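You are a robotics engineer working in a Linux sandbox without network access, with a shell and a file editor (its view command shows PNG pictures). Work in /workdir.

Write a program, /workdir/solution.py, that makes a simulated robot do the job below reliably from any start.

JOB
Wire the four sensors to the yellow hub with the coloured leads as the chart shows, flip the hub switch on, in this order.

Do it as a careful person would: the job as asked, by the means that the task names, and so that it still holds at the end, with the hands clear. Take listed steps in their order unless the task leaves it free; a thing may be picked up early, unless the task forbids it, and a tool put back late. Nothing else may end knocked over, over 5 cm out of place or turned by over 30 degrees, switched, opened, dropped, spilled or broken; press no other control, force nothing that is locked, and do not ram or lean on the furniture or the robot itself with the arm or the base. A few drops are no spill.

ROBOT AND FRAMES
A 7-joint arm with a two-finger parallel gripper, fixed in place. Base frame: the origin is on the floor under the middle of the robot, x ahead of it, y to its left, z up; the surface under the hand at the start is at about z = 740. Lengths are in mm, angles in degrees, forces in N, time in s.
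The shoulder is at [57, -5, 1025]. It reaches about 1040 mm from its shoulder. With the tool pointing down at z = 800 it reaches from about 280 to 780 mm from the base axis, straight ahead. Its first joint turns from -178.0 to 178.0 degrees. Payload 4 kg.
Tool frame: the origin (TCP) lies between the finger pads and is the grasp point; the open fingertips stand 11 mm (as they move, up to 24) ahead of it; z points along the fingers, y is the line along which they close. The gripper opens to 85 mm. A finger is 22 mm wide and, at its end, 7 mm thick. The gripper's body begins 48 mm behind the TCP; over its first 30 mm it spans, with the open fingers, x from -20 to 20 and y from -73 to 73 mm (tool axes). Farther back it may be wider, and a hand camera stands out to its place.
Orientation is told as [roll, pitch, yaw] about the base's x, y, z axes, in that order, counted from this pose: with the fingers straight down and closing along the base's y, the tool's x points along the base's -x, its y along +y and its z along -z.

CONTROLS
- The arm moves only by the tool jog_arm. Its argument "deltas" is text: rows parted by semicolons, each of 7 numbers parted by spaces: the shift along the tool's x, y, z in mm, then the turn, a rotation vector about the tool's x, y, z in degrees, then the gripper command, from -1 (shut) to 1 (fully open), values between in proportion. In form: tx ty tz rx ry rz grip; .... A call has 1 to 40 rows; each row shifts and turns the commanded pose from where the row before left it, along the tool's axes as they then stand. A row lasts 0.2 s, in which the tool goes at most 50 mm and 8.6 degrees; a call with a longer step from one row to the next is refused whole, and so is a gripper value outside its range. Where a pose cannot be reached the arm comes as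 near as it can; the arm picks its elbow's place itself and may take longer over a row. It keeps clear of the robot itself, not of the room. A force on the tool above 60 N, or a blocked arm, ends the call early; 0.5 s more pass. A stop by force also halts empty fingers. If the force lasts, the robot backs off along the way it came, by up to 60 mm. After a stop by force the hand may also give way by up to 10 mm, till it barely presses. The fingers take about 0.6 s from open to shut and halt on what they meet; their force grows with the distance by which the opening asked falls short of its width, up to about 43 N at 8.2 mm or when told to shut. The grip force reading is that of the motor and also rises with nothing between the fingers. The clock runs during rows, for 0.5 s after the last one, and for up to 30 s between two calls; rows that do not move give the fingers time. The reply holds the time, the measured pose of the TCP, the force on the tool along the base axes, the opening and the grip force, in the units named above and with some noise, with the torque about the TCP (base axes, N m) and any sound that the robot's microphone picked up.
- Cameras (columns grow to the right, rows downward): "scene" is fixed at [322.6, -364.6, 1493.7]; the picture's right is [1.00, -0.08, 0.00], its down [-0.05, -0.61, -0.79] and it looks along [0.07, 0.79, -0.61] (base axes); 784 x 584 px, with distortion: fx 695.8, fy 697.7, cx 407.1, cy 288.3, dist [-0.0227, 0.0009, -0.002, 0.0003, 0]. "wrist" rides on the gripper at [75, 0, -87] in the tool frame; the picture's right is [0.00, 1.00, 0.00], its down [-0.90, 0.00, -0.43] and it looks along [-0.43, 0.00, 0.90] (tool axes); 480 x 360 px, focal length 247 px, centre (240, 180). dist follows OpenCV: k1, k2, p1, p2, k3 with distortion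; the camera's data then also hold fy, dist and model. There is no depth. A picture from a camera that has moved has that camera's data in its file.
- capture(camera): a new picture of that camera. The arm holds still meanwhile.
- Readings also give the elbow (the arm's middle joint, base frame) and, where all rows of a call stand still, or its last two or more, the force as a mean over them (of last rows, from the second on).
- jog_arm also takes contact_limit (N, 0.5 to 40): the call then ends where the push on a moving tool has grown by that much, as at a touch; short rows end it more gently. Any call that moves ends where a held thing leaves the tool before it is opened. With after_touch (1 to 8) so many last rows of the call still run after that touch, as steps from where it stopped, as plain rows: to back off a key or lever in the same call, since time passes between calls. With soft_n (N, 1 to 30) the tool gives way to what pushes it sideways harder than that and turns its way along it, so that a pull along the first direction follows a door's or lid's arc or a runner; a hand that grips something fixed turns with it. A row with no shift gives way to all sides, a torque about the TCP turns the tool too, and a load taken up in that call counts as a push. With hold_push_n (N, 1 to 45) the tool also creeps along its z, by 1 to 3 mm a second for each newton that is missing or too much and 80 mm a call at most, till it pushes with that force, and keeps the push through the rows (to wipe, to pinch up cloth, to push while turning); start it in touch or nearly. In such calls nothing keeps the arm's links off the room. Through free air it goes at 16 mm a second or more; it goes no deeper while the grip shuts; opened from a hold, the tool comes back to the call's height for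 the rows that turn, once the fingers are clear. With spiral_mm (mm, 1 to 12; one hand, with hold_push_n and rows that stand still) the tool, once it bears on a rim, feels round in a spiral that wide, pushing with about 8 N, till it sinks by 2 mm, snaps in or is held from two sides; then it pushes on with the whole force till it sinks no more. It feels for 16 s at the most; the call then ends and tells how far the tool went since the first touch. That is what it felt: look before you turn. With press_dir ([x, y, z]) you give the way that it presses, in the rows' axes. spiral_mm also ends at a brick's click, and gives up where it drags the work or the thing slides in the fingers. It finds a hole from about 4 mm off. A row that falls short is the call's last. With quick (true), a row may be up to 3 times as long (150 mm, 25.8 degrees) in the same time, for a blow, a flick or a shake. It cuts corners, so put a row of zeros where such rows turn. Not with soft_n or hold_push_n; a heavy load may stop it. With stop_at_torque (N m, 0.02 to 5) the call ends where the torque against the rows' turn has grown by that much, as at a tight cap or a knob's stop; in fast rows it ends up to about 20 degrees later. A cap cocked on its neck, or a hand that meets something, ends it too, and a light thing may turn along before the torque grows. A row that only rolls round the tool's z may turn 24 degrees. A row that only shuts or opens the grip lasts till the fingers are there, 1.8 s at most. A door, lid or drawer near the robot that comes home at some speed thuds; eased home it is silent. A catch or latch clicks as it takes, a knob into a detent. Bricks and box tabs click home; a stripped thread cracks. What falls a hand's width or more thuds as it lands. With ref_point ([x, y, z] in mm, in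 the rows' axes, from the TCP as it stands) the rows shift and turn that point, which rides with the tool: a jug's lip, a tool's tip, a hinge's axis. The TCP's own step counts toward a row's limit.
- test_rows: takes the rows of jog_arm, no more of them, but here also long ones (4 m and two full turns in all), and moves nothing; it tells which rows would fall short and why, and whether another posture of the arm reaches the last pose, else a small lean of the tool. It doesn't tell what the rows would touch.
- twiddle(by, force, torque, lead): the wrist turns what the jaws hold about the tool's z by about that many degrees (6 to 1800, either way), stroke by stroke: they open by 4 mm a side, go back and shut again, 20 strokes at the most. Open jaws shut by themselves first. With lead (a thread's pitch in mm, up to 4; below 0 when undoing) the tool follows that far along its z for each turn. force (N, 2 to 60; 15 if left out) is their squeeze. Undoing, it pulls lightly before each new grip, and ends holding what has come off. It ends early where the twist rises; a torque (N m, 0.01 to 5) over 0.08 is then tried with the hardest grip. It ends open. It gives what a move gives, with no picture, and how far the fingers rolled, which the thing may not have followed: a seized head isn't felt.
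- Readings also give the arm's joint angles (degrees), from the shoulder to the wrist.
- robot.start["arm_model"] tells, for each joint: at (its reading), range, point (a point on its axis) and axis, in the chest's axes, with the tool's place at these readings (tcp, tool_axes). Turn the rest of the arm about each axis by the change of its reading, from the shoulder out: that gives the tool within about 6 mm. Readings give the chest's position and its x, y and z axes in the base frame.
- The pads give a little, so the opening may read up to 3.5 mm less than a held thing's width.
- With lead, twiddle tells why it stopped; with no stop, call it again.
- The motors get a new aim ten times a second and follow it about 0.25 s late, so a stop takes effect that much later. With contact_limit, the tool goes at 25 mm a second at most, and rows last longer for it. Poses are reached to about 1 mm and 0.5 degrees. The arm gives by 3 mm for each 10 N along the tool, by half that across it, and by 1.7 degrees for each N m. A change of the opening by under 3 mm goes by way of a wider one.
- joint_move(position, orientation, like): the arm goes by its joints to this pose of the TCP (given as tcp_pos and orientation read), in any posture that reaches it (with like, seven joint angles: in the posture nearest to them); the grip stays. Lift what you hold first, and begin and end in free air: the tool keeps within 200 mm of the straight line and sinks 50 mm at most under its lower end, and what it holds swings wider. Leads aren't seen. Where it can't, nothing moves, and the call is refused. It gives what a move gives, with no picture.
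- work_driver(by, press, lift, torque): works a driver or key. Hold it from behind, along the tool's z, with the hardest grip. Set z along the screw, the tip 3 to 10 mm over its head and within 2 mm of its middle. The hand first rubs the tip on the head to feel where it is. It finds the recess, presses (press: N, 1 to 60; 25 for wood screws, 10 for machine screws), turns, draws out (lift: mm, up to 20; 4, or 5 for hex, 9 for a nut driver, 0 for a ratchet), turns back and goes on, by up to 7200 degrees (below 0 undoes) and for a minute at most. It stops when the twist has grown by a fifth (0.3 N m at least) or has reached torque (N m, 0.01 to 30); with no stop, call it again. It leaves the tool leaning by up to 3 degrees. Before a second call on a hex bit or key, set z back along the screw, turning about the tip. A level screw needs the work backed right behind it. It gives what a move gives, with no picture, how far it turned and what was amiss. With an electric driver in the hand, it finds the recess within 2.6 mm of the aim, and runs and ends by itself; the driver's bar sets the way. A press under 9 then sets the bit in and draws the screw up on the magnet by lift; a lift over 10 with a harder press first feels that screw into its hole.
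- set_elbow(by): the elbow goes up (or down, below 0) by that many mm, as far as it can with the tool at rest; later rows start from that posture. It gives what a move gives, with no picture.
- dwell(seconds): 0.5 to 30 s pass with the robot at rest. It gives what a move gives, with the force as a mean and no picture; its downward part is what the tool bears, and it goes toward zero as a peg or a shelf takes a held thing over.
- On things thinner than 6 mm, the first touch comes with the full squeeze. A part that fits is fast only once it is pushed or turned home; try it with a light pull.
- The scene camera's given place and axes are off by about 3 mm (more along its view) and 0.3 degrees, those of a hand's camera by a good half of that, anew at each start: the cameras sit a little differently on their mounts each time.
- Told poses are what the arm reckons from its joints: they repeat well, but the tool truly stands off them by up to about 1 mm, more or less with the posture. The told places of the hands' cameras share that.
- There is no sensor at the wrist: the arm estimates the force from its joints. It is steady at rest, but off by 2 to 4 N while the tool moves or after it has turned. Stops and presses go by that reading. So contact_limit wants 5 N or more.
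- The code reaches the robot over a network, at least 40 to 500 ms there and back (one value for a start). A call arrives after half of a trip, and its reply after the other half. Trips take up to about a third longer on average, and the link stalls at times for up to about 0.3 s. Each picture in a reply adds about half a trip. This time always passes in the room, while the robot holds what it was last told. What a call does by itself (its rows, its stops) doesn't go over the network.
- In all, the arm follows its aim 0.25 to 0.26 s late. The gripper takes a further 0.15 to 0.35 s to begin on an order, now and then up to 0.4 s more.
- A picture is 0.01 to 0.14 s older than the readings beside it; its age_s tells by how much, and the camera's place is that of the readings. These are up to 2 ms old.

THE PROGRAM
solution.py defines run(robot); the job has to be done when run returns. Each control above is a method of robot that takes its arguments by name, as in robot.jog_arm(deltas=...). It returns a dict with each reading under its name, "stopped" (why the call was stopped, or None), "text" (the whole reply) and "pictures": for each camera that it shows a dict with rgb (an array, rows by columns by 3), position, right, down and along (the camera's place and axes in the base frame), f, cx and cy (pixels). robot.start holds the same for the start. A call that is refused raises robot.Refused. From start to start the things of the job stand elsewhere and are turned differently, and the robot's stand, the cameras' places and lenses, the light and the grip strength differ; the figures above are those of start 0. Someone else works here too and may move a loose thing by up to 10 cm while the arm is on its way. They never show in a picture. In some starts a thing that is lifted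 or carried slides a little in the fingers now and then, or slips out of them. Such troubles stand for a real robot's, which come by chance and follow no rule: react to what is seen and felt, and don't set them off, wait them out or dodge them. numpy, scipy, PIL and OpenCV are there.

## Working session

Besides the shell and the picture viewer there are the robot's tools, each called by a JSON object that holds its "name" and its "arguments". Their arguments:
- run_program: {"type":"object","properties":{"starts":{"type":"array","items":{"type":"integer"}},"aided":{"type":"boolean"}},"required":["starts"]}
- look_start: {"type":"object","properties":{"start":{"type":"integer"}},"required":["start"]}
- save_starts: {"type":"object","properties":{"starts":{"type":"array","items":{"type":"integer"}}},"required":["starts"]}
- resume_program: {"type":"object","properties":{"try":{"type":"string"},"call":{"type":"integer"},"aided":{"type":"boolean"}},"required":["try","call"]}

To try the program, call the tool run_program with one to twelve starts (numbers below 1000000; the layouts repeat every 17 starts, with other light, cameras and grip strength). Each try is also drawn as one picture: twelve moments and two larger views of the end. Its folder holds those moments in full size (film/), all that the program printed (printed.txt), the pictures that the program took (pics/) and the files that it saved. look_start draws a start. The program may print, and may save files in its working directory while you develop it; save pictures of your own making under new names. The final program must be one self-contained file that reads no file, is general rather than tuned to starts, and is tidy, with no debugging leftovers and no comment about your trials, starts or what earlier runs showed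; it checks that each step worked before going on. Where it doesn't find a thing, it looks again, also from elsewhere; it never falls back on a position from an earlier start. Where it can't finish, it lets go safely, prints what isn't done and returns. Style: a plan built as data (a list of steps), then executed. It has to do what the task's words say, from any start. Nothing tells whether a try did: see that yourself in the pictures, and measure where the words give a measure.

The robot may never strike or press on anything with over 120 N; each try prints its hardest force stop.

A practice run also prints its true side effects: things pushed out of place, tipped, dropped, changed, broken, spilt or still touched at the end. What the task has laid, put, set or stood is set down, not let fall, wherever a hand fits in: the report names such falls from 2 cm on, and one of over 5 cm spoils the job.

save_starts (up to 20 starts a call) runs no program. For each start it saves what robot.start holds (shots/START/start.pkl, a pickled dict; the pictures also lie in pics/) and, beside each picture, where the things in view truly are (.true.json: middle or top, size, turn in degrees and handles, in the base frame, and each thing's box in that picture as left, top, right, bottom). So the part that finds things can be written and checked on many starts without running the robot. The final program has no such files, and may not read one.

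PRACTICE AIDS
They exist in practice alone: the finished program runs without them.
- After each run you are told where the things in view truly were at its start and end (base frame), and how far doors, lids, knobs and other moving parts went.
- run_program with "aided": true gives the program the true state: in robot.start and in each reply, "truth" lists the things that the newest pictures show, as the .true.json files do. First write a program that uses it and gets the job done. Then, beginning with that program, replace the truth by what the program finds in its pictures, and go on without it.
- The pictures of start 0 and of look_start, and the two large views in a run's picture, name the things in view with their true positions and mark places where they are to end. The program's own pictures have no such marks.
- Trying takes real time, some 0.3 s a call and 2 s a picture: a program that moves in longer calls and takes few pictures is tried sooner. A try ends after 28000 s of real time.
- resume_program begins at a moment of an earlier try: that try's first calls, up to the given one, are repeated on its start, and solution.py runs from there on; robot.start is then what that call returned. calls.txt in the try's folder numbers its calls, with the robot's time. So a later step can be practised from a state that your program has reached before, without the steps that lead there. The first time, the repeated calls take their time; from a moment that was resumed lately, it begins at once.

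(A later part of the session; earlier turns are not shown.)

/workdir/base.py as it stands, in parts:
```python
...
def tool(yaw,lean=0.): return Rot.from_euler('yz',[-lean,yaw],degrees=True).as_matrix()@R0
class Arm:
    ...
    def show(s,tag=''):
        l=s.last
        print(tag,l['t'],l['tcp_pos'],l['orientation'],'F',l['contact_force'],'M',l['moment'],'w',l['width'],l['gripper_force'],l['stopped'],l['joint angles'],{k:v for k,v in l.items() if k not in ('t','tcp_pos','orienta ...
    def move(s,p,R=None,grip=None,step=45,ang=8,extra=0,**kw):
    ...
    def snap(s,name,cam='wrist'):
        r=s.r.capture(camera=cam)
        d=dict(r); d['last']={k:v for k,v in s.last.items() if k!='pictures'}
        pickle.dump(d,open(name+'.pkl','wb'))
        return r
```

{"name": "run_program", "arguments": {"starts": [0], "aided": true}}

```text
start 0: the program ran to its end; ended at 30 s after 29 calls; force stops 0; side effects: none; picture: runs/002_start0/film.png
truly, at the start (base frame, mm): yellow lead middle [115.0, 454.0, 743.0]; yellow plug middle [204.0, 549.0, 747.0], turned -55.0 degrees; yellow plug middle [236.0, 505.0, 747.0], turned -55.0 degrees; black lead middle [332.0, 182.0, 743.0]; black plug middle [364.0, 308.0, 747.0], turned -25.0 degrees; black plug middle [413.0, 285.0, 747.0], turned -25.0 degrees; orange lead middle [436.0, 142.0, 743.0]; orange plug middle [494.0, 260.0, 747.0], turned -39.0 degrees; orange plug middle [536.0, 226.0, 747.0], turned -39.0 degrees; blue lead middle [287.0, 331.0, 743.0]; blue plug middle [344.0, 448.0, 747.0], turned -38.0 degrees; blue plug middle [386.0, 415.0, 747.0], turned -38.0 degrees; hub switch middle [454.0, 454.0, 831.0], turned to 0.0 degrees (shut 0.0, open 90.0)
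truly, at the end (base frame, mm): yellow lead middle [115.0, 455.0, 743.0]; yellow plug middle [205.0, 550.0, 747.0], turned -55.0 degrees; yellow plug middle [236.0, 505.0, 747.0], turned -55.0 degrees; black lead middle [332.0, 182.0, 743.0]; black plug middle [364.0, 308.0, 747.0], turned -25.0 degrees; black plug middle [413.0, 285.0, 747.0], turned -25.0 degrees; orange lead middle [436.0, 142.0, 743.0]; orange plug middle [494.0, 260.0, 747.0], turned -39.0 degrees; orange plug middle [536.0, 226.0, 747.0], turned -39.0 degrees; blue lead middle [287.0, 331.0, 743.0]; blue plug middle [344.0, 448.0, 747.0], turned -38.0 degrees; blue plug middle [386.0, 415.0, 747.0], turned -38.0 degrees; hub switch middle [454.0, 454.0, 831.0], turned to 0.0 degrees (shut 0.0, open 90.0); insulating tape middle [389.0, 856.0, 749.0], turned -45.0 degrees; pump body middle [-92.0, 827.0, 819.0], turned -45.0 degrees; wiring chart middle [654.0, 542.0, 873.0], turned -47.0 degrees
truly, parts that move: hub switch turns from 0 (shut) to 90 (open) degrees: 0 at the start, 0 to 0 on the way, 0 at the end
.9, 105.8] {"joints allow a turn about the tool's z of": [290.0, -150.0]} []
move [404.5 404.5 880. ] 13.5 [406.4, 402.8, 879.4] [0.0, 0.2, 45.0] F [0.7, -1.3, 0.1] M [0.59, -0.08, -0.17] w 85.2 0.1 None [19.2, 54.1, -61.3, 81.1, 47.9, 73.2, 140.8] {"joints allow a turn about the tool's z of": [360.0, -40.0]} []
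move [454. 454. 870.] 15.3 [453.9, 454.0, 871.7] [-0.1, 0.1, 45.0] F [2.2, -0.8, 0.2] M [0.62, 0.38, 0.11] w 85.2 0.1 None [26.0, 60.5, -58.5, 63.9, 49.2, 79.1, 147.7] {"joints allow a turn about the tool's z of": [360.0, -30.0]} []
move [204. 549. 867.] 17.4 [203.4, 549.4, 866.7] [0.1, -0.3, 34.9] F [1.3, -1.9, 1.9] M [0.58, 0.26, -0.09] w 85.2 0.1 None [49.9, 55.8, -55.1, 73.9, 45.6, 72.4, 109.2] {"joints allow a turn about the tool's z of": [350.0, -70.0]} []
move [204. 549. 797.] 18.9 [204.2, 549.0, 797.1] [0.1, 0.3, 34.9] F [0.1, 1.1, 1.1] M [0.2, -0.04, 0.05] w 43.2 0.0 None [50.5, 61.0, -51.8, 77.0, 48.8, 65.3, 107.1] {"joints allow a turn about the tool's z of": [350.0, -80.0]} []
move [204. 549. 768.] 20.1 [204.1, 549.0, 767.4] [0.1, 0.2, 34.9] F [1.2, 1.7, 2.1] M [0.15, 0.18, 0.27] w 43.2 0.2 None [50.7, 63.6, -51.0, 77.8, 51.2, 62.8, 105.7] {"joints allow a turn about the tool's z of": [350.0, -80.0]} []
move [204.1 549.  767.4] 22.4 [203.8, 549.2, 768.1] [-0.2, -0.1, 34.9] F [0.9, 1.2, 0.8] M [0.23, 0.16, 0.22] w 13.9 42.6 None [51.1, 63.4, -50.7, 78.0, 51.4, 62.8, 105.3] {'mean force': [0.94, 1.39, 1.02], "joints allow a turn about the tool's z of": [350.0, -80.0]} []
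move [203.8 549.2 828.1] 23.9 [203.5, 548.5, 827.7] [-0.2, -0.1, 34.9] F [2.4, -0.7, -0.3] M [0.5, 0.28, 0.02] w 13.9 43.2 None [50.4, 58.6, -53.3, 75.9, 47.6, 68.6, 107.7] {"joints allow a turn about the tool's z of": [350.0, -80.0]} []
move [203.5 548.5 767.7] 25.5 [203.4, 549.7, 767.8] [-0.2, -0.1, 34.9] F [0.7, 0.2, -0.4] M [0.23, 0.01, 0.02] w 13.9 43.3 None [51.4, 63.2, -50.1, 77.9, 50.8, 62.5, 105.6] {"joints allow a turn about the tool's z of": [350.0, -80.0]} []
move [203.4 549.7 767.8] 27.8 [203.4, 549.7, 767.7] [-0.2, -0.1, 34.9] F [0.4, 0.3, -0.2] M [0.2, -0.04, 0.03] w 42.8 0.1 None [51.3, 63.2, -50.1, 77.9, 50.8, 62.5, 105.6] {'mean force': [0.51, 0.46, -0.09], "joints allow a turn about the tool's z of": [350.0, -80.0]} []
move [203.4 549.7 867.7] 29.8 [203.7, 549.2, 867.2] [-0.2, -0.1, 34.9] F [1.0, -2.1, 0.6] M [0.66, 0.25, -0.01] w 42.8 0.0 None [50.1, 56.1, -55.4, 73.4, 45.8, 73.2, 109.2] {"joints allow a turn about the tool's z of": [350.0, -70.0]} []
```

```bash
cd /workdir; ls runs runs/002_start0 runs/002_start0/pics; head -c 3500 runs/002_start0/printed.txt; cat runs/002_start0/calls.txt | head -5 | cut -c1-200; cat > vw.py <<'E'
import sys,pickle,cv2,numpy as np
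out=sys.argv[1];sc=float(sys.argv[2]);cols=int(sys.argv[3])
ims=[]
for f in sys.argv[4:]:
    if f.endswith('.pkl'):
        d=pickle.load(open(f,'rb'));im=list(d['pictures'].values())[0]['rgb'][:,:,::-1].copy()
    else: im=cv2.imread(f)
    im=cv2.resize(im,(int(480*sc),int(360*sc)),interpolation=cv2.INTER_CUBIC)
    cv2.putText(im,f.split('/')[-1],(5,15),0,.5,(0,255,0),1)
    ims.append(im)
while len(ims)%cols:ims.append(ims[0]*0)
cv2.imwrite(out,np.vstack([np.hstack(ims[i:i+cols]) for i in range(0,len(ims),cols)]))
E
R=runs/002_start0; python3 vw.py v/a.png 1.6 2 $R/a0.pkl $R/a1.pkl $R/a2.pkl $R/a3.pkl;python3 vw.py v/b.png 1.6 2 $R/a4.pkl $R/a5.pkl $R/a6.pkl $R/a7.pkl;python3 vw.py v/c.png 1.6 2 $R/a8.pkl $R/a9.pkl $R/a10.pkl $R/a11.pkl
```

```text
runs:
002_start0

runs/002_start0:
a0.pkl
a1.pkl
a10.pkl
a11.pkl
a2.pkl
a3.pkl
a4.pkl
a5.pkl
a6.pkl
a7.pkl
a8.pkl
a9.pkl
calls.txt
film
film.png
pics
printed.txt
s11.pkl
solution.py

runs/002_start0/pics:
000_scene.json
000_scene.png
000_wrist.json
000_wrist.png
002_wrist.json
002_wrist.png
004_wrist.json
004_wrist.png
007_wrist.json
007_wrist.png
009_wrist.json
009_wrist.png
011_wrist.json
011_wrist.png
014_wrist.json
014_wrist.png
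017_wrist.json
017_wrist.png
020_wrist.json
020_wrist.png
022_wrist.json
022_wrist.png
024_wrist.json
024_wrist.png
026_wrist.json
026_wrist.png
029_wrist.json
029_wrist.png
030_scene.json
030_scene.png
<class 'list'> [{'name': 'yellow lead', 'centre': [115.0, 454.0, 743.0], 'corners': [[71.0, 386.0, 742.0], [216.0, 492.0, 747.0], [185.0, 536.0, 747.0], [36.0, 444.0, 742.0]], 'top_z': 747.0}, {'name': 'yellow plug', 'centre': [204.0, 549.0, 747.0], 'size': [14.0, 14.0, 52.0], 'yaw': -55.0, 'tilt': 90, 'foot_top_z
move [ 312.6  312.6 1040. ] 2.5 [312.9, 312.4, 1039.6] [-0.1, -0.1, 44.8] F [2.0, -3.1, 0.9] M [0.91, 0.22, -0.04] w 85.2 0.0 None [2.9, 33.1, -79.1, 90.5, 32.8, 83.6, 140.8] {"joints allow a turn about the tool's z of": [350.0, -60.0]} []
t: 2.5
tcp_pos: [312.9, 312.4, 1039.6]
orientation: [-0.1, -0.1, 44.8]
contact_force: [2.0, -3.1, 0.9]
moment: [0.91, 0.22, -0.04]
width: 85.2
gripper_force: 0.0
joint angles: [2.9, 33.1, -79.1, 90.5, 32.8, 83.6, 140.8]
elbow: [284.9, 1.2, 1380.9]
joints allow a turn about the tool's z of: [350.0, -60.0]
chest position: [0.1, 0.1, 1024.7]
chest axes: [[1.0, 0.0, 0.0], [0.0, 1.0, 0.0], [0.0, 0.0, 1.0]]
taken dict_keys(['stopped', 'text', 'taken', 'truth', 'pictures'])
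move [369.1 369.1 940. ] 4.1 [368.8, 369.4, 940.1] [0.0, -29.7, 45.1] F [2.9, -2.2, 1.2] M [0.83, 0.44, 0.31] w 85.2 0.1 None [2.3, 32.8, -71.0, 118.8, 72.8, 40.8, 107.8] {"joints allow a turn about the tool's z of": [360.0, -70.0]} []
move [369.1 369.1 840. ] 5.3 [368.3, 369.0, 839.7] [0.1, -30.1, 45.1] F [1.5, -1.3, 2.3] M [0.48, 0.4, 0.23] w 85.2 0.1 None [13.0, 43.5, -57.2, 126.5, 104.2, 39.3, 78.6] {"joints allow a turn about the tool's z of": [260.0, -170.0]} []
move [404.5 404.5 810. ] 6.3 [405.6, 404.3, 809.7] [0.0, -30.0, 45.1] F [-1.8, -3.2, 1.7] M [0.76, -0.11, 0.2] w 85.2 0.1 None [16.3, 50.3, -52.8, 118.2, 105.7, 39.2, 82.6] {"joints allow a turn about the tool's z of": [270.0, -170.0]} []
move [291.4 517.6 810. ] 7.8 [291.5, 519.0, 810.4] [-0.1, -30.1, 44.9] F [3.6, -2.5, 1.1] M [0.97, 0.58, 0.41] w 85.2 0.1 None [39.8, 54.4, -54.3, 108.6, 97.5, 52.2, 74.9] {"joints allow a turn about the tool's z of": [250.0, -100.0]} []
move [517.6 291.4 810. ] 10.8 [516.7, 292.1, 809.7] [0.0, -30.1, 45.0] F [3.3, -1.7, 2.0] M [0.51, 0.46, 0.16] w 85.2 0.0 None [-3.9, 48.3, -47.4, 115.6, 101.6, 22.9, 105.8] {"joints allow a turn about the tool's z of": [290.0, -150.0]} []
move [404.5 404.5 880. ] 13.5 [406.4, 402.8, 879.4] [0.0, 0.2, 45.0] F [0.7, -1.3, 0.1] M [0.59, -0.08, -0.17] w 85.2 0.1 None [19.2, 54.1, -61.3, 81.1, 47.9, 73.2, 140.8] {"joints allow a turn about the tool's z of": [360.0, -40.0]} []
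move [454. 454. 870.] 15.3 [453.9, 454.0, 871.7] [-0.1, 0.1, 45.0] F [2.2, -0.8, 0.2] M [0.62, 0.38, 0.11] w 85.2 0.1 None [26.0, 60.5, -58.5, 63.9, 49.2, 79.1, 147.7] {"joints allow a turn about the tool's z of": [360.0, -30.0]} []
move [204. 549. 867.] 17.4 [203.4, 549.4, 866.7] [0.1, -0.3, 34.9] F [1.3, -1.9, 1.9] M [0.58, 0.26, -0.09] w 85.2 0.1 None [49.9, 55.8, -55.1, 73.9, 45.6, 72.4, 109.2] {"joints allow a turn about the tool's z of": [350.0, -70.0]} []
move [204. 549. 797.] 18.9 [204.2, 549.0, 797.1] [0.1, 0.3, 34.9] F [0.1, 1.1, 1.1] M [0.2, -0.04, 0.05] w 43.2 0.0 None [50.5, 61.0, -51.8, 77.0, 48.8, 65.3, 107.1] {"joints allow a turn about the tool's z of": [350.0, -80.0]} []
move [204. 549. 768.] 20.1 [204.1, 549.0, 767.4] [0.1, 0.2, 34.9] F [1.2, 1.7, 2.1] M [0.15, 0.18, 0.27] w 43.2 0.2 None [50.7, 63.6, -51.0, 77.8, 51.2, 62.8, 105.7] {"joints allow a turn about the tool's z of": [350.0, -80.0]} []
move [204.1 549.  767.4] 22.4 [203.8, 549.2, 768.1] [-0.2, -0.1, 34.9] F [0.9, 1.2, 0.8] M [0.23, 0.16, 0.22] w 13.91 2.5 s jog_arm
2 2.6 s capture
3 4.1 s jog_arm
4 4.1 s capture
5 5.3 s jog_arm
```

View /workdir/v/a.png

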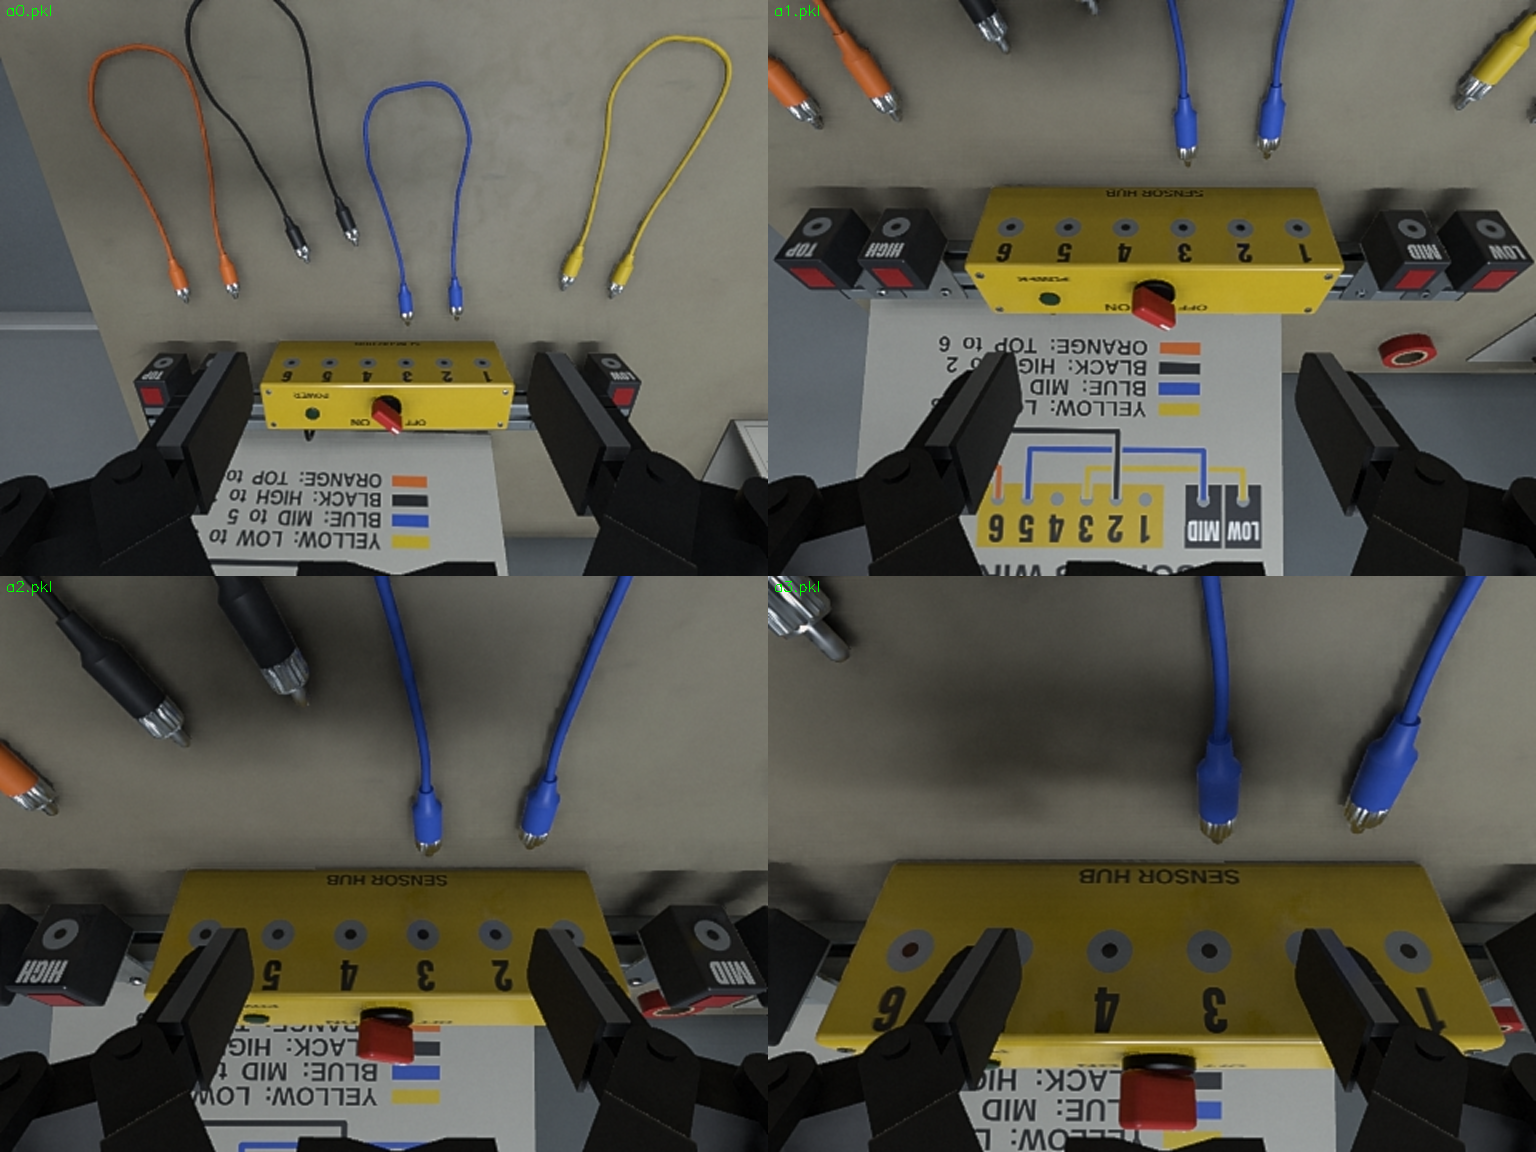

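View /workdir/v/b.png

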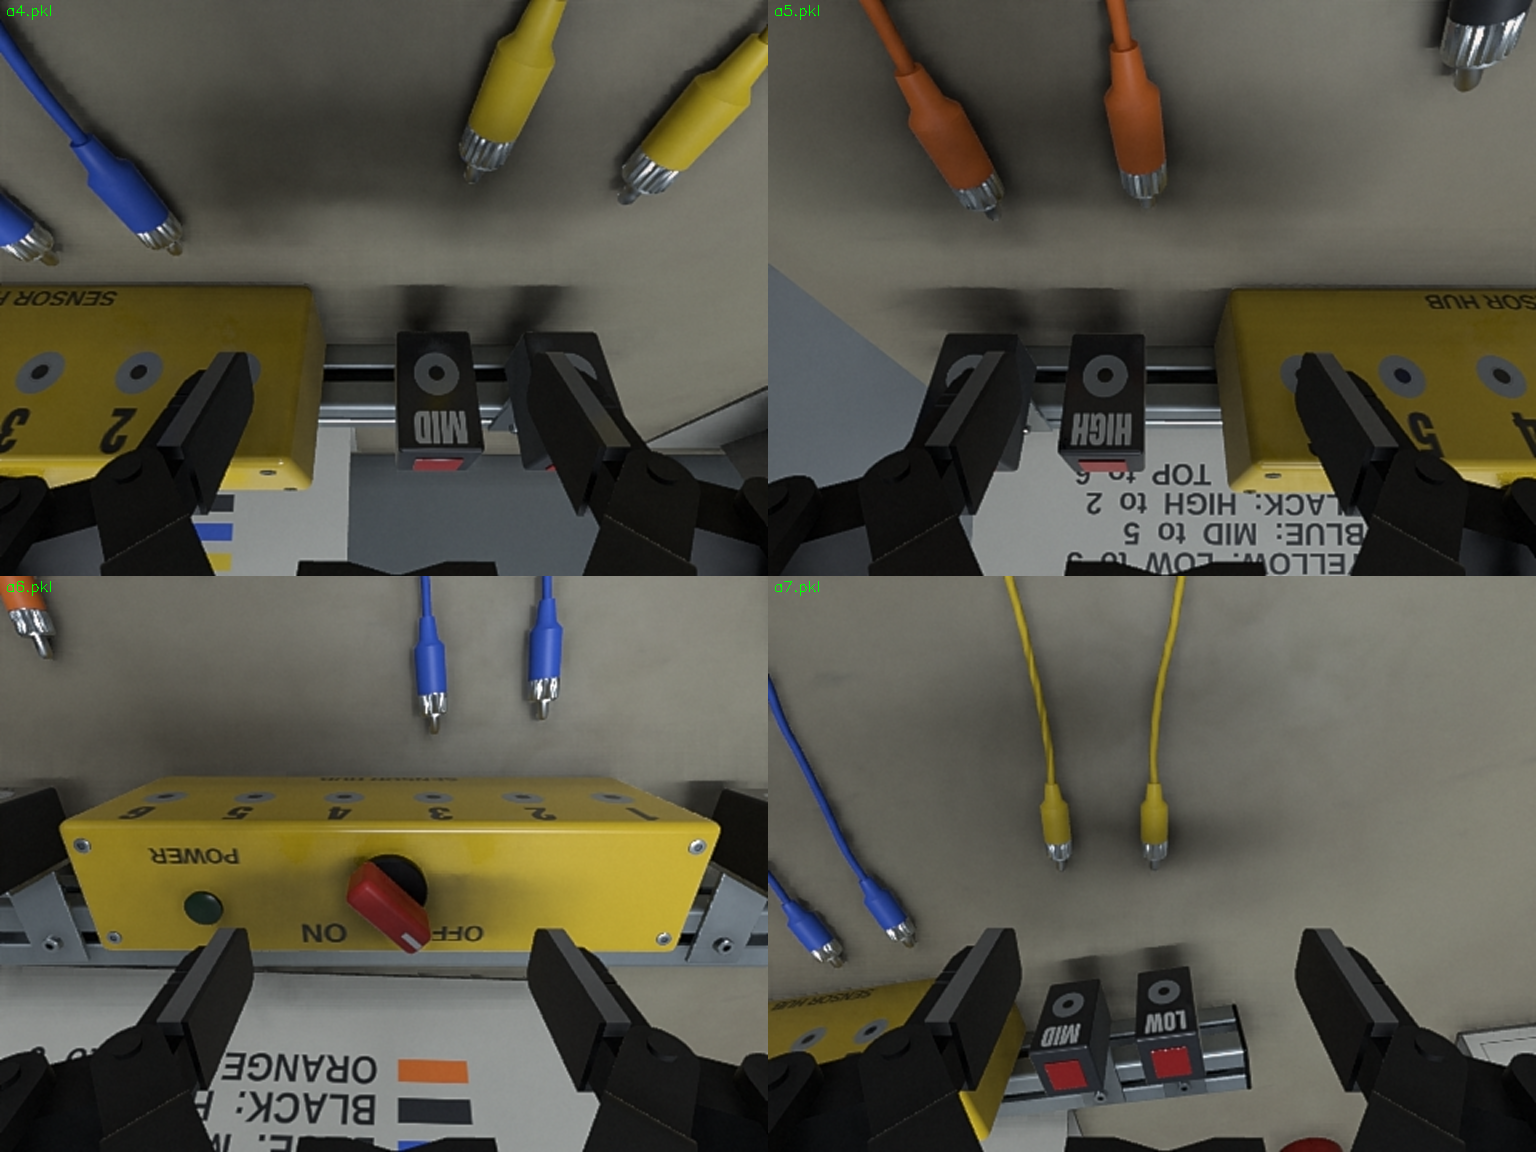

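View /workdir/v/c.png

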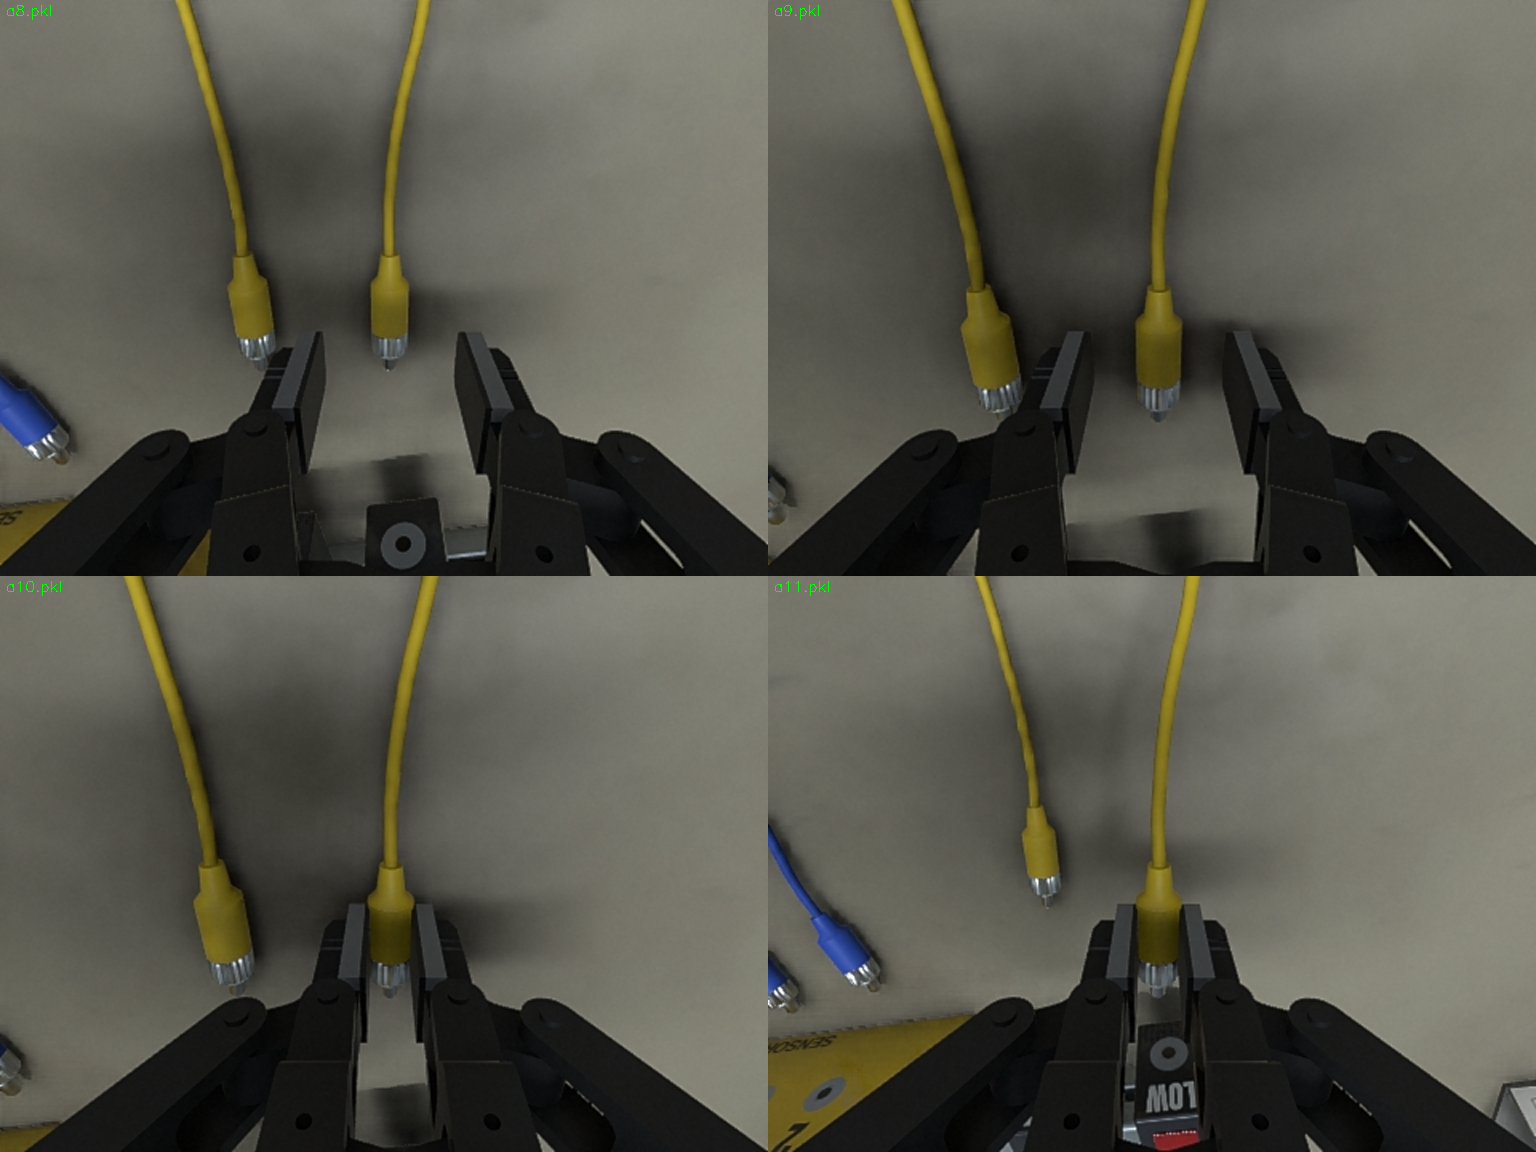

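```bash
cd /workdir; cat > geo.py <<'E'
import pickle,numpy as np,cv2
def load(f):
    d=pickle.load(open(f,'rb'));p=list(d['pictures'].values())[0];return p,d
def ray(p,u,v):
    d=p['along']+p['right']*(u-p['cx'])/p['f']+p['down']*(v-p['cy'])/p['f'];return d/np.linalg.norm(d)
def proj(p,X):
    d=np.asarray(X)-p['position'];z=d@p['along'];return np.stack([d@p['right']/z*p['f']+p['cx'],d@p['down']/z*p['f']+p['cy']],-1)
def tri(obs):
    A=0;b=0
    for p,u,v in obs:
        d=ray(p,u,v);M=np.eye(3)-np.outer(d,d);A=A+M;b=b+M@p['position']
    X=np.linalg.solve(A,b)
    return X,[np.round(proj(p,X)-[u,v],1) for p,u,v in obs]
def rect(p,o,ax,ay,xr,yr,s):
    xs=np.arange(xr[0],xr[1],1/s);ys=np.arange(yr[0],yr[1],1/s)
    P=o+xs[None,:,None]*ax+ys[:,None,None]*ay
    uv=(proj(p,P)-0.5).astype(np.float32)
    return cv2.remap(p['rgb'],uv[...,0],uv[...,1],cv2.INTER_CUBIC)
E
cat > t1.py <<'E'
from geo import *
R='runs/002_start0/'
P={i:load(R+f'a{i}.pkl')[0] for i in range(12)}
f=np.array([1,1,0])/2**.5;l=np.array([-1,1,0])/2**.5;z=np.array([0,0,1.]);sw=np.array([454,454,0])
def o(i,x,y): return (P[i],(x%768)/1.6,(y%576)/1.6)
S={'1':[o(0,482,363),o(1,1296,228),o(3,1408,951),o(6,611,797)],
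'2':[o(0,444,363),o(1,1240,228),o(2,495,935),o(4,139,372),o(6,521,797)],
'3':[o(0,406,363),o(1,1183,228),o(2,423,935),o(3,1209,951),o(4,40,372),o(6,433,797)],
'4':[o(0,368,363),o(1,1125,228),o(2,350,935),o(3,1109,951),o(5,1501,376),o(6,344,797)],
'5':[o(0,329,363),o(1,1068,228),o(2,278,935),o(5,1402,376),o(6,255,797)],
'6':[o(0,291,363),o(1,1010,228),o(2,205,935),o(3,910,950),o(6,166,797)],
'LOW':[o(0,612,363),o(1,1487,229),o(7,1163,992),o(8,403,544),o(11,1168,1053)],
'MID':[o(1,1411,229),o(2,711,935),o(4,436,373),o(7,1068,1004)],
'HIGH':[o(1,896,227),o(2,60,934),o(5,1104,376)],
'TOP':[o(0,163,362),o(1,818,227)],
}
for k,v in S.items():
    X,e=tri(v);print(k,np.round([(X-sw)@f,(X-sw)@l,X[2]],1),np.abs(e).max())
a=rect(P[6],sw+820*z,-l,-f,(-130,130),(-40,40),5)
b=rect(P[6],sw+842*z,-l,-f,(-130,130),(-40,40),5)
c=rect(P[1],sw-30*f+820*z,-l,-z,(-260,260),(-40,100),2.5)
cv2.imwrite('v/a.png',np.vstack([a,b,c])[:,:,::-1])
E
python3 t1.py
```

```text
1 [-26.3 102.2 786.5] 1.9
2 [-26.   62.3 786.1] 1.1
3 [-26.2  22.4 786.4] 1.2
4 [-26.5 -17.6 786.7] 1.3
5 [-26.4 -57.7 786.8] 1.2
6 [-25.7 -98.4 786.1] 0.5
LOW [-25.6 237.  786.6] 0.8
MID [-26.3 182.5 786.5] 0.9
HIGH [ -27.1 -177.7  786.4] 0.2
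TOP [ -25.  -234.4  784.4] 0.1
```

View /workdir/v/a.png

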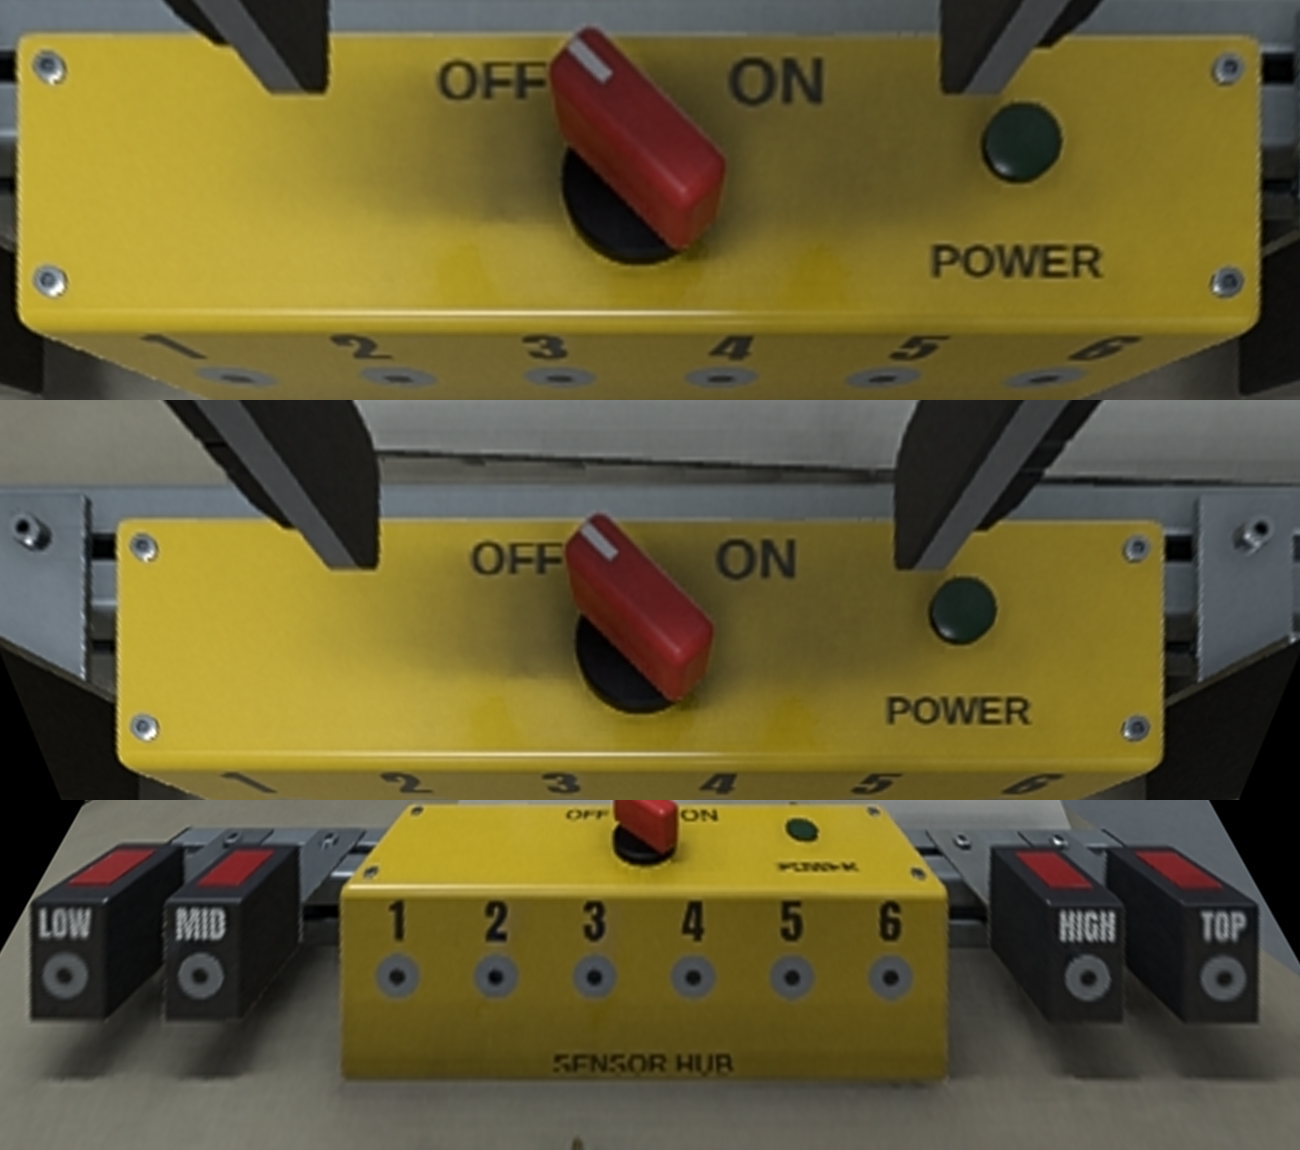

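```bash
cd /workdir; python3 - <<'E'
s=open('base.py').read()
s=s.replace("'chest axes','arm_model')}, list(l.get('pictures',{})))","'chest axes','arm_model') and not k.startswith('joints allow')})").replace("l['stopped'],l['joint angles'],","l['stopped'],")
open('base.py','w').write(s)
E
cat base.py > solution.py; cat >> solution.py <<'E'
def run(robot):
    a=Arm(robot)
    T=robot.start['truth']
    sw=np.array([t for t in T if t['name']=='hub switch'][0]['pivot'])
    yaw=45 if sw[1]>200 else 0
    f=np.array([np.cos(np.radians(yaw)),np.sin(np.radians(yaw)),0]);l=np.array([-f[1],f[0],0]);z=np.array([0,0,1.])
    def tr(r,name):
        for t in r['truth']:
            if t['name']==name:
                c=np.array(t['centre'])-sw;print('   TRUE',round(c@f,1),round(c@l,1),t['centre'][2],t['yaw'],t['tilt'],t['foot_top_z'])
    o=sw*[1,1,0]
    p=o-150*f+120*l
    a.move(p+850*z,tool(yaw),grip=-0.67)
    a.move(p+772*z,tool(yaw))
    for i in range(4): a.move(p+772*z,tool(yaw))
    a.move(p+755*z,tool(yaw),step=1,contact_limit=6)
    a.last=robot.dwell(seconds=1);a.show('dwell')
    a.move(p+850*z,tool(yaw))
    pl=[t for t in T if t['name']=='yellow plug'][0]
    c=np.array(pl['centre']);y=pl['yaw']+90
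    ax=np.array([np.cos(np.radians(y)),np.sin(np.radians(y)),0]);c=c-5*ax
    a.move(c+50*z,tool(y,0),grip=-0.2)
    a.move(c+20*z,tool(y,0),step=10)
    a.move(a.p,grip=-1,extra=3); tr(a.snap('a0'),'yellow plug')
    z0=a.p[2]
    a.move(a.p+39*z,step=15)
    g=o+235*l+(z0+39)*z
    a.move(g-75*f,tool(yaw),step=20);a.move(g-75*f,tool(yaw),step=20); tr(a.snap('a1'),'yellow plug')
    a.move(g-65*f,tool(yaw),step=20);tr(a.snap('a2'),'yellow plug')
    for d in range(62,42,-2):
        a.move(g-d*f,tool(yaw),step=1,extra=2);tr(a.snap('b%d'%d),'yellow plug')
        if np.dot(a.last['contact_force'],f)<-25:break
    a.snap('s1','scene')
    print(a.last['text'])
    a.move(a.p-3*f,tool(yaw),step=1,extra=2);
    a.move(a.p-1*f,tool(yaw),step=1,extra=2);tr(a.snap('a3'),'yellow plug')
    a.move(a.p,grip=-0.4,extra=3);tr(a.snap('a4'),'yellow plug')
    a.move(a.p+60*z,step=15);tr(a.snap('a5'),'yellow plug')
E
```

```text
(no output)
```

{"name": "run_program", "arguments": {"starts": [0], "aided": true}}

```text
start 0: the program ran to its end; ended at 48 s after 47 calls; force stops 0; side effects: none; picture: runs/003_start0/film.png
truly, at the start (base frame, mm): yellow lead middle [115.0, 454.0, 743.0]; yellow plug middle [204.0, 549.0, 747.0], turned -55.0 degrees; yellow plug middle [236.0, 505.0, 747.0], turned -55.0 degrees; black lead middle [332.0, 182.0, 743.0]; black plug middle [364.0, 308.0, 747.0], turned -25.0 degrees; black plug middle [413.0, 285.0, 747.0], turned -25.0 degrees; orange lead middle [436.0, 142.0, 743.0]; orange plug middle [494.0, 260.0, 747.0], turned -39.0 degrees; orange plug middle [536.0, 226.0, 747.0], turned -39.0 degrees; blue lead middle [287.0, 331.0, 743.0]; blue plug middle [344.0, 448.0, 747.0], turned -38.0 degrees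; blue plug middle [386.0, 415.0, 747.0], turned -38.0 degrees; hub switch middle [454.0, 454.0, 831.0], turned to 0.0 degrees (shut 0.0, open 90.0)
truly, at the end (base frame, mm): yellow lead middle [142.0, 483.0, 753.0]; yellow plug middle [257.0, 590.0, 785.0], turned -45.0 degrees; yellow plug middle [238.0, 505.0, 747.0], turned -50.0 degrees; black lead middle [332.0, 182.0, 743.0]; black plug middle [364.0, 308.0, 747.0], turned -25.0 degrees; black plug middle [413.0, 285.0, 747.0], turned -25.0 degrees; orange lead middle [436.0, 142.0, 743.0]; orange plug middle [494.0, 260.0, 747.0], turned -39.0 degrees; orange plug middle [536.0, 226.0, 747.0], turned -39.0 degrees; blue lead middle [287.0, 331.0, 743.0]; blue plug middle [344.0, 448.0, 747.0], turned -38.0 degrees; blue plug middle [386.0, 415.0, 747.0], turned -38.0 degrees; hub switch middle [454.0, 454.0, 831.0], turned to 0.0 degrees (shut 0.0, open 90.0); insulating tape middle [389.0, 856.0, 749.0], turned -45.0 degrees; wiring chart middle [654.0, 542.0, 873.0], turned -47.0 degrees; pump body middle [-92.0, 827.0, 819.0], turned -45.0 degrees
truly, parts that move: hub switch turns from 0 (shut) to 90 (open) degrees: 0 at the start, 0 to 0 on the way, 0 at the end
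ove [252.5 584.8 804.4] 34.4 [252.4, 584.9, 804.0] [0.2, 0.4, 44.8] F [-6.5, -10.2, -3.9] M [-0.06, 0.25, 0.13] w 13.6 42.7 None {'mean force': [-6.55, -10.14, -3.76], 'heard': 'snap'}
   TRUE -43.1 235.5 786.0 -45.0 89 [778.0, 793.0]
   TRUE -116.7 188.8 747.0 -50.0 90 [740.0, 755.0]
move [253.9 586.2 804.4] 36.0 [252.3, 584.9, 803.8] [-0.3, 0.0, 45.1] F [-8.6, -13.3, -2.2] M [-0.05, 0.23, 0.11] w 13.6 42.5 None {'mean force': [-8.52, -13.21, -2.13]}
   TRUE -43.1 235.5 785.0 -45.0 89 [778.0, 793.0]
   TRUE -116.7 188.8 747.0 -50.0 90 [740.0, 755.0]
move [255.3 587.6 804.4] 38.1 [252.4, 585.0, 804.0] [-0.4, 0.5, 45.1] F [-12.3, -19.4, -1.1] M [-0.1, 0.31, 0.11] w 13.6 42.6 None {'mean force': [-12.31, -19.46, -1.08]}
   TRUE -43.1 235.5 786.0 -45.0 89 [778.0, 793.0]
   TRUE -116.7 188.8 747.0 -50.0 90 [740.0, 755.0]
move [256.7 589.1 804.4] 40.3 [252.8, 585.3, 803.6] [0.4, 0.7, 44.9] F [-16.4, -27.4, 0.4] M [-0.33, 0.36, -0.03] w 13.9 42.9 None {'mean force': [-16.79, -27.56, 0.93]}
   TRUE -43.1 235.5 785.0 -45.0 89 [778.0, 793.0]
   TRUE -116.7 188.8 747.0 -50.0 90 [740.0, 755.0]
t: 40.3
tcp_pos: [252.8, 585.3, 803.6]
orientation: [0.4, 0.7, 44.9]
contact_force: [-16.4, -27.4, 0.4]
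mean force: [-16.79, -27.56, 0.93]
moment: [-0.33, 0.36, -0.03]
width: 13.9
gripper_force: 42.9
joint angles: [50.2, 66.3, -54.6, 62.8, 50.3, 73.3, 125.8]
elbow: [311.0, 289.1, 1198.1]
joints allow a turn about the tool's z of: [350.0, -50.0]
chest position: [-0.4, -0.6, 1024.7]
chest axes: [[1.0, 0.0, 0.0004], [0.0, 1.0, 0.0006], [-0.0004, -0.0006, 1.0]]
move [250.7 583.2 803.6] 42.2 [252.7, 585.2, 803.2] [-0.1, -0.2, 45.1] F [-13.2, -21.6, -2.5] M [-0.38, 0.57, 0.07] w 13.9 42.7 None {'mean force': [-13.3, -21.7, -2.59]}
move [252.  584.5 803.2] 43.6 [252.9, 585.2, 803.2] [0.2, -0.1, 45.0] F [-12.3, -18.8, -2.8] M [-0.42, 0.63, 0.17] w 13.9 42.8 None {'mean force': [-12.22, -18.78, -2.81]}
   TRUE -43.1 235.5 785.0 -45.0 90 [778.0, 792.0]
   TRUE -116.7 188.8 747.0 -50.0 90 [740.0, 755.0]
move [252.9 585.2 803.2] 46.3 [252.9, 585.1, 803.3] [0.3, 0.0, 45.0] F [1.0, 1.4, -0.8] M [-0.02, 0.33, 0.22] w 25.7 0.0 None {'mean force': [0.86, 1.22, -1.06]}
   TRUE -43.1 235.5 785.0 -45.0 90 [778.0, 792.0]
   TRUE -116.7 188.8 747.0 -50.0 90 [740.0, 755.0]
move [252.9 585.1 863.3] 47.7 [260.2, 593.1, 868.1] [0.6, -2.1, 44.8] F [1.3, -0.1, -2.0] M [0.07, 0.35, 0.08] w 25.7 0.0 None {}
   TRUE -43.1 235.5 785.0 -45.0 90 [778.0, 792.0]
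   TRUE -116.7 188.8 747.0 -50.0 90 [740.0, 755.0]
```

```bash
cd /workdir; cat runs/003*/printed.txt | head -24
```

```text
move [263.1 432.8 850. ] 2.9 [263.0, 432.9, 848.6] [0.0, 0.1, 44.9] F [2.0, -1.2, 2.2] M [0.73, 0.21, 0.08] w 14.5 0.0 None {}
move [263.1 432.8 772. ] 3.9 [264.0, 433.0, 772.9] [-0.1, 0.2, 44.9] F [1.6, -1.6, 1.9] M [0.79, 0.1, -0.11] w 14.5 0.0 None {}
move [263.1 432.8 772. ] 4.6 [262.6, 432.7, 771.6] [0.2, -0.3, 45.0] F [1.8, -2.0, 1.9] M [0.77, 0.19, -0.14] w 14.5 0.1 None {}
move [263.1 432.8 772. ] 5.4 [263.6, 432.5, 772.1] [-0.1, 0.1, 44.9] F [1.4, -1.5, 1.7] M [0.6, 0.15, -0.14] w 14.5 0.1 None {}
move [263.1 432.8 772. ] 6.1 [263.2, 432.6, 772.2] [-0.1, 0.1, 45.4] F [0.7, -1.4, 1.9] M [0.54, 0.06, -0.13] w 14.5 0.1 None {}
move [263.1 432.8 772. ] 6.9 [262.9, 432.6, 771.9] [-0.1, 0.1, 44.9] F [0.5, -1.8, 1.8] M [0.7, -0.05, -0.16] w 14.5 0.0 None {}
move [263.1 432.8 755. ] 9.8 [263.2, 432.8, 764.2] [0.2, -0.2, 44.9] F [-0.6, -0.4, 1.2] M [0.1, 0.16, 0.01] w 14.5 0.1 stopped in row 12: the force on the tool changed by as much as was asked; the commanded pose now lies on the row's line, as far along as the tool got {'stopped in row 12': "the force on the tool changed by as much as was asked; the commanded pose now lies on the row's line, as far along as the tool got"}
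dwell 11.4 [263.4, 432.8, 764.2] [0.2, -0.2, 44.9] F [-0.4, -0.4, 0.5] M [0.13, 0.13, 0.01] w 14.5 0.0 None {'mean force': [-0.57, -0.38, 0.74]}
move [263.1 432.8 850. ] 12.3 [262.7, 433.1, 850.5] [0.1, -0.3, 45.0] F [1.1, 2.1, -1.5] M [-0.25, 0.25, 0.1] w 14.5 0.1 None {}
move [199.9 546.1 797. ] 14.5 [200.7, 545.3, 796.9] [0.0, 0.1, 35.1] F [0.8, 0.0, -3.5] M [-0.17, 0.16, 0.1] w 34.3 0.0 None {}
move [199.9 546.1 767. ] 16.4 [198.6, 546.0, 765.5] [-0.1, 0.1, 35.2] F [2.6, 0.1, 0.1] M [-0.14, 0.58, 0.12] w 34.3 0.1 None {}
move [198.6 546.  765.5] 18.1 [198.6, 545.9, 765.4] [-0.1, 0.1, 35.2] F [2.6, -0.3, -0.6] M [-0.07, 0.54, 0.09] w 13.6 42.7 None {'mean force': [2.63, -0.13, -0.25]}
   TRUE -108.9 244.7 747.0 -55.0 90 [740.0, 754.0]
   TRUE -118.1 190.2 747.0 -55.0 90 [740.0, 754.0]
move [198.6 545.9 804.4] 19.4 [198.4, 546.5, 805.7] [0.0, 0.1, 35.1] F [2.0, 0.4, -3.7] M [-0.24, 0.34, 0.06] w 13.6 42.9 None {}
move [234.8 567.1 804.4] 20.6 [234.8, 567.2, 803.5] [-0.5, -0.1, 44.8] F [-0.3, 0.7, -2.9] M [-0.14, 0.2, 0.06] w 13.6 42.8 None {}
move [234.8 567.1 804.4] 21.4 [235.2, 567.6, 804.2] [0.5, 0.0, 44.9] F [-0.2, 0.6, -2.6] M [-0.11, 0.09, 0.24] w 13.6 42.7 None {}
   TRUE -67.9 234.8 786.0 -45.0 90 [779.0, 793.0]
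   TRUE -118.1 190.2 747.0 -53.0 90 [740.0, 755.0]
move [241.9 574.2 804.4] 22.2 [241.5, 573.7, 804.4] [-0.2, 0.1, 45.4] F [0.0, 0.8, -2.2] M [-0.05, 0.12, 0.07] w 13.6 42.5 None {}
   TRUE -59.4 234.8 786.0 -45.0 90 [779.0, 793.0]
   TRUE -117.4 189.5 747.0 -52.0 90 [740.0, 755.0]
move [244.  576.3 804.4] 24.1 [243.7, 576.5, 804.5] [-0.2, 0.0, 44.9] F [-0.3, 0.9, -1.7] M [-0.08, -0.04, 0.26] w 13.6 43.0 None {'mean force': [-0.3, 0.94, -1.66]}
   TRUE -55.2 234.8 786.0 -45.0 90 [779.0, 793.0]
```

```bash
cd /workdir; R=runs/003_start0; cat $R/printed.txt | grep -v ' 747.0' | sed -n '18,32p'; python3 vw.py v/a.png 1.1 3 $R/a1.pkl $R/a2.pkl $R/b58.pkl $R/b50.pkl $R/a4.pkl $R/a5.pkl
```

```text
   TRUE -59.4 234.8 786.0 -45.0 90 [779.0, 793.0]
move [244.  576.3 804.4] 24.1 [243.7, 576.5, 804.5] [-0.2, 0.0, 44.9] F [-0.3, 0.9, -1.7] M [-0.08, -0.04, 0.26] w 13.6 43.0 None {'mean force': [-0.3, 0.94, -1.66]}
   TRUE -55.2 234.8 786.0 -45.0 90 [779.0, 793.0]
move [245.4 577.7 804.4] 25.7 [245.5, 577.6, 804.1] [0.2, 0.0, 44.9] F [-0.1, 2.5, -2.4] M [-0.36, 0.11, 0.31] w 13.6 42.4 None {'mean force': [-0.01, 1.74, -2.24]}
   TRUE -53.7 234.8 786.0 -45.0 90 [779.0, 793.0]
move [246.8 579.2 804.4] 27.3 [246.6, 579.0, 804.0] [0.2, 0.2, 44.9] F [-2.3, 0.9, -4.2] M [-0.42, 0.08, 0.29] w 13.6 43.0 None {'mean force': [-2.07, 1.02, -3.98]}
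   TRUE -51.6 235.5 786.0 -45.0 89 [778.0, 793.0]
move [248.2 580.6 804.4] 28.9 [247.6, 580.0, 804.0] [-0.2, 0.3, 45.0] F [-3.7, -1.7, -3.7] M [-0.35, 0.16, 0.2] w 13.6 42.7 None {'mean force': [-3.46, -1.77, -3.7]}
   TRUE -50.2 235.5 786.0 -45.0 89 [778.0, 793.0]
move [249.6 582.  804.4] 30.6 [248.5, 580.9, 803.8] [-0.2, 0.0, 45.1] F [-4.2, -4.4, -4.7] M [-0.33, 0.31, 0.14] w 13.6 42.7 None {'mean force': [-4.29, -4.62, -4.71]}
   TRUE -48.8 235.5 785.0 -45.0 89 [778.0, 793.0]
move [251.1 583.4 804.4] 32.4 [249.3, 581.5, 803.8] [-0.2, 0.2, 45.2] F [-6.6, -8.3, -3.2] M [-0.13, 0.29, 0.17] w 13.6 42.6 None {'mean force': [-6.73, -8.32, -3.34]}
   TRUE -48.1 234.8 785.0 -45.0 89 [778.0, 793.0]
move [252.5 584.8 804.4] 34.4 [252.4, 584.9, 804.0] [0.2, 0.4, 44.8] F [-6.5, -10.2, -3.9] M [-0.06, 0.25, 0.13] w 13.6 42.7 None {'mean force': [-6.55, -10.14, -3.76], 'heard': 'snap'}
   TRUE -43.1 235.5 786.0 -45.0 89 [778.0, 793.0]
```

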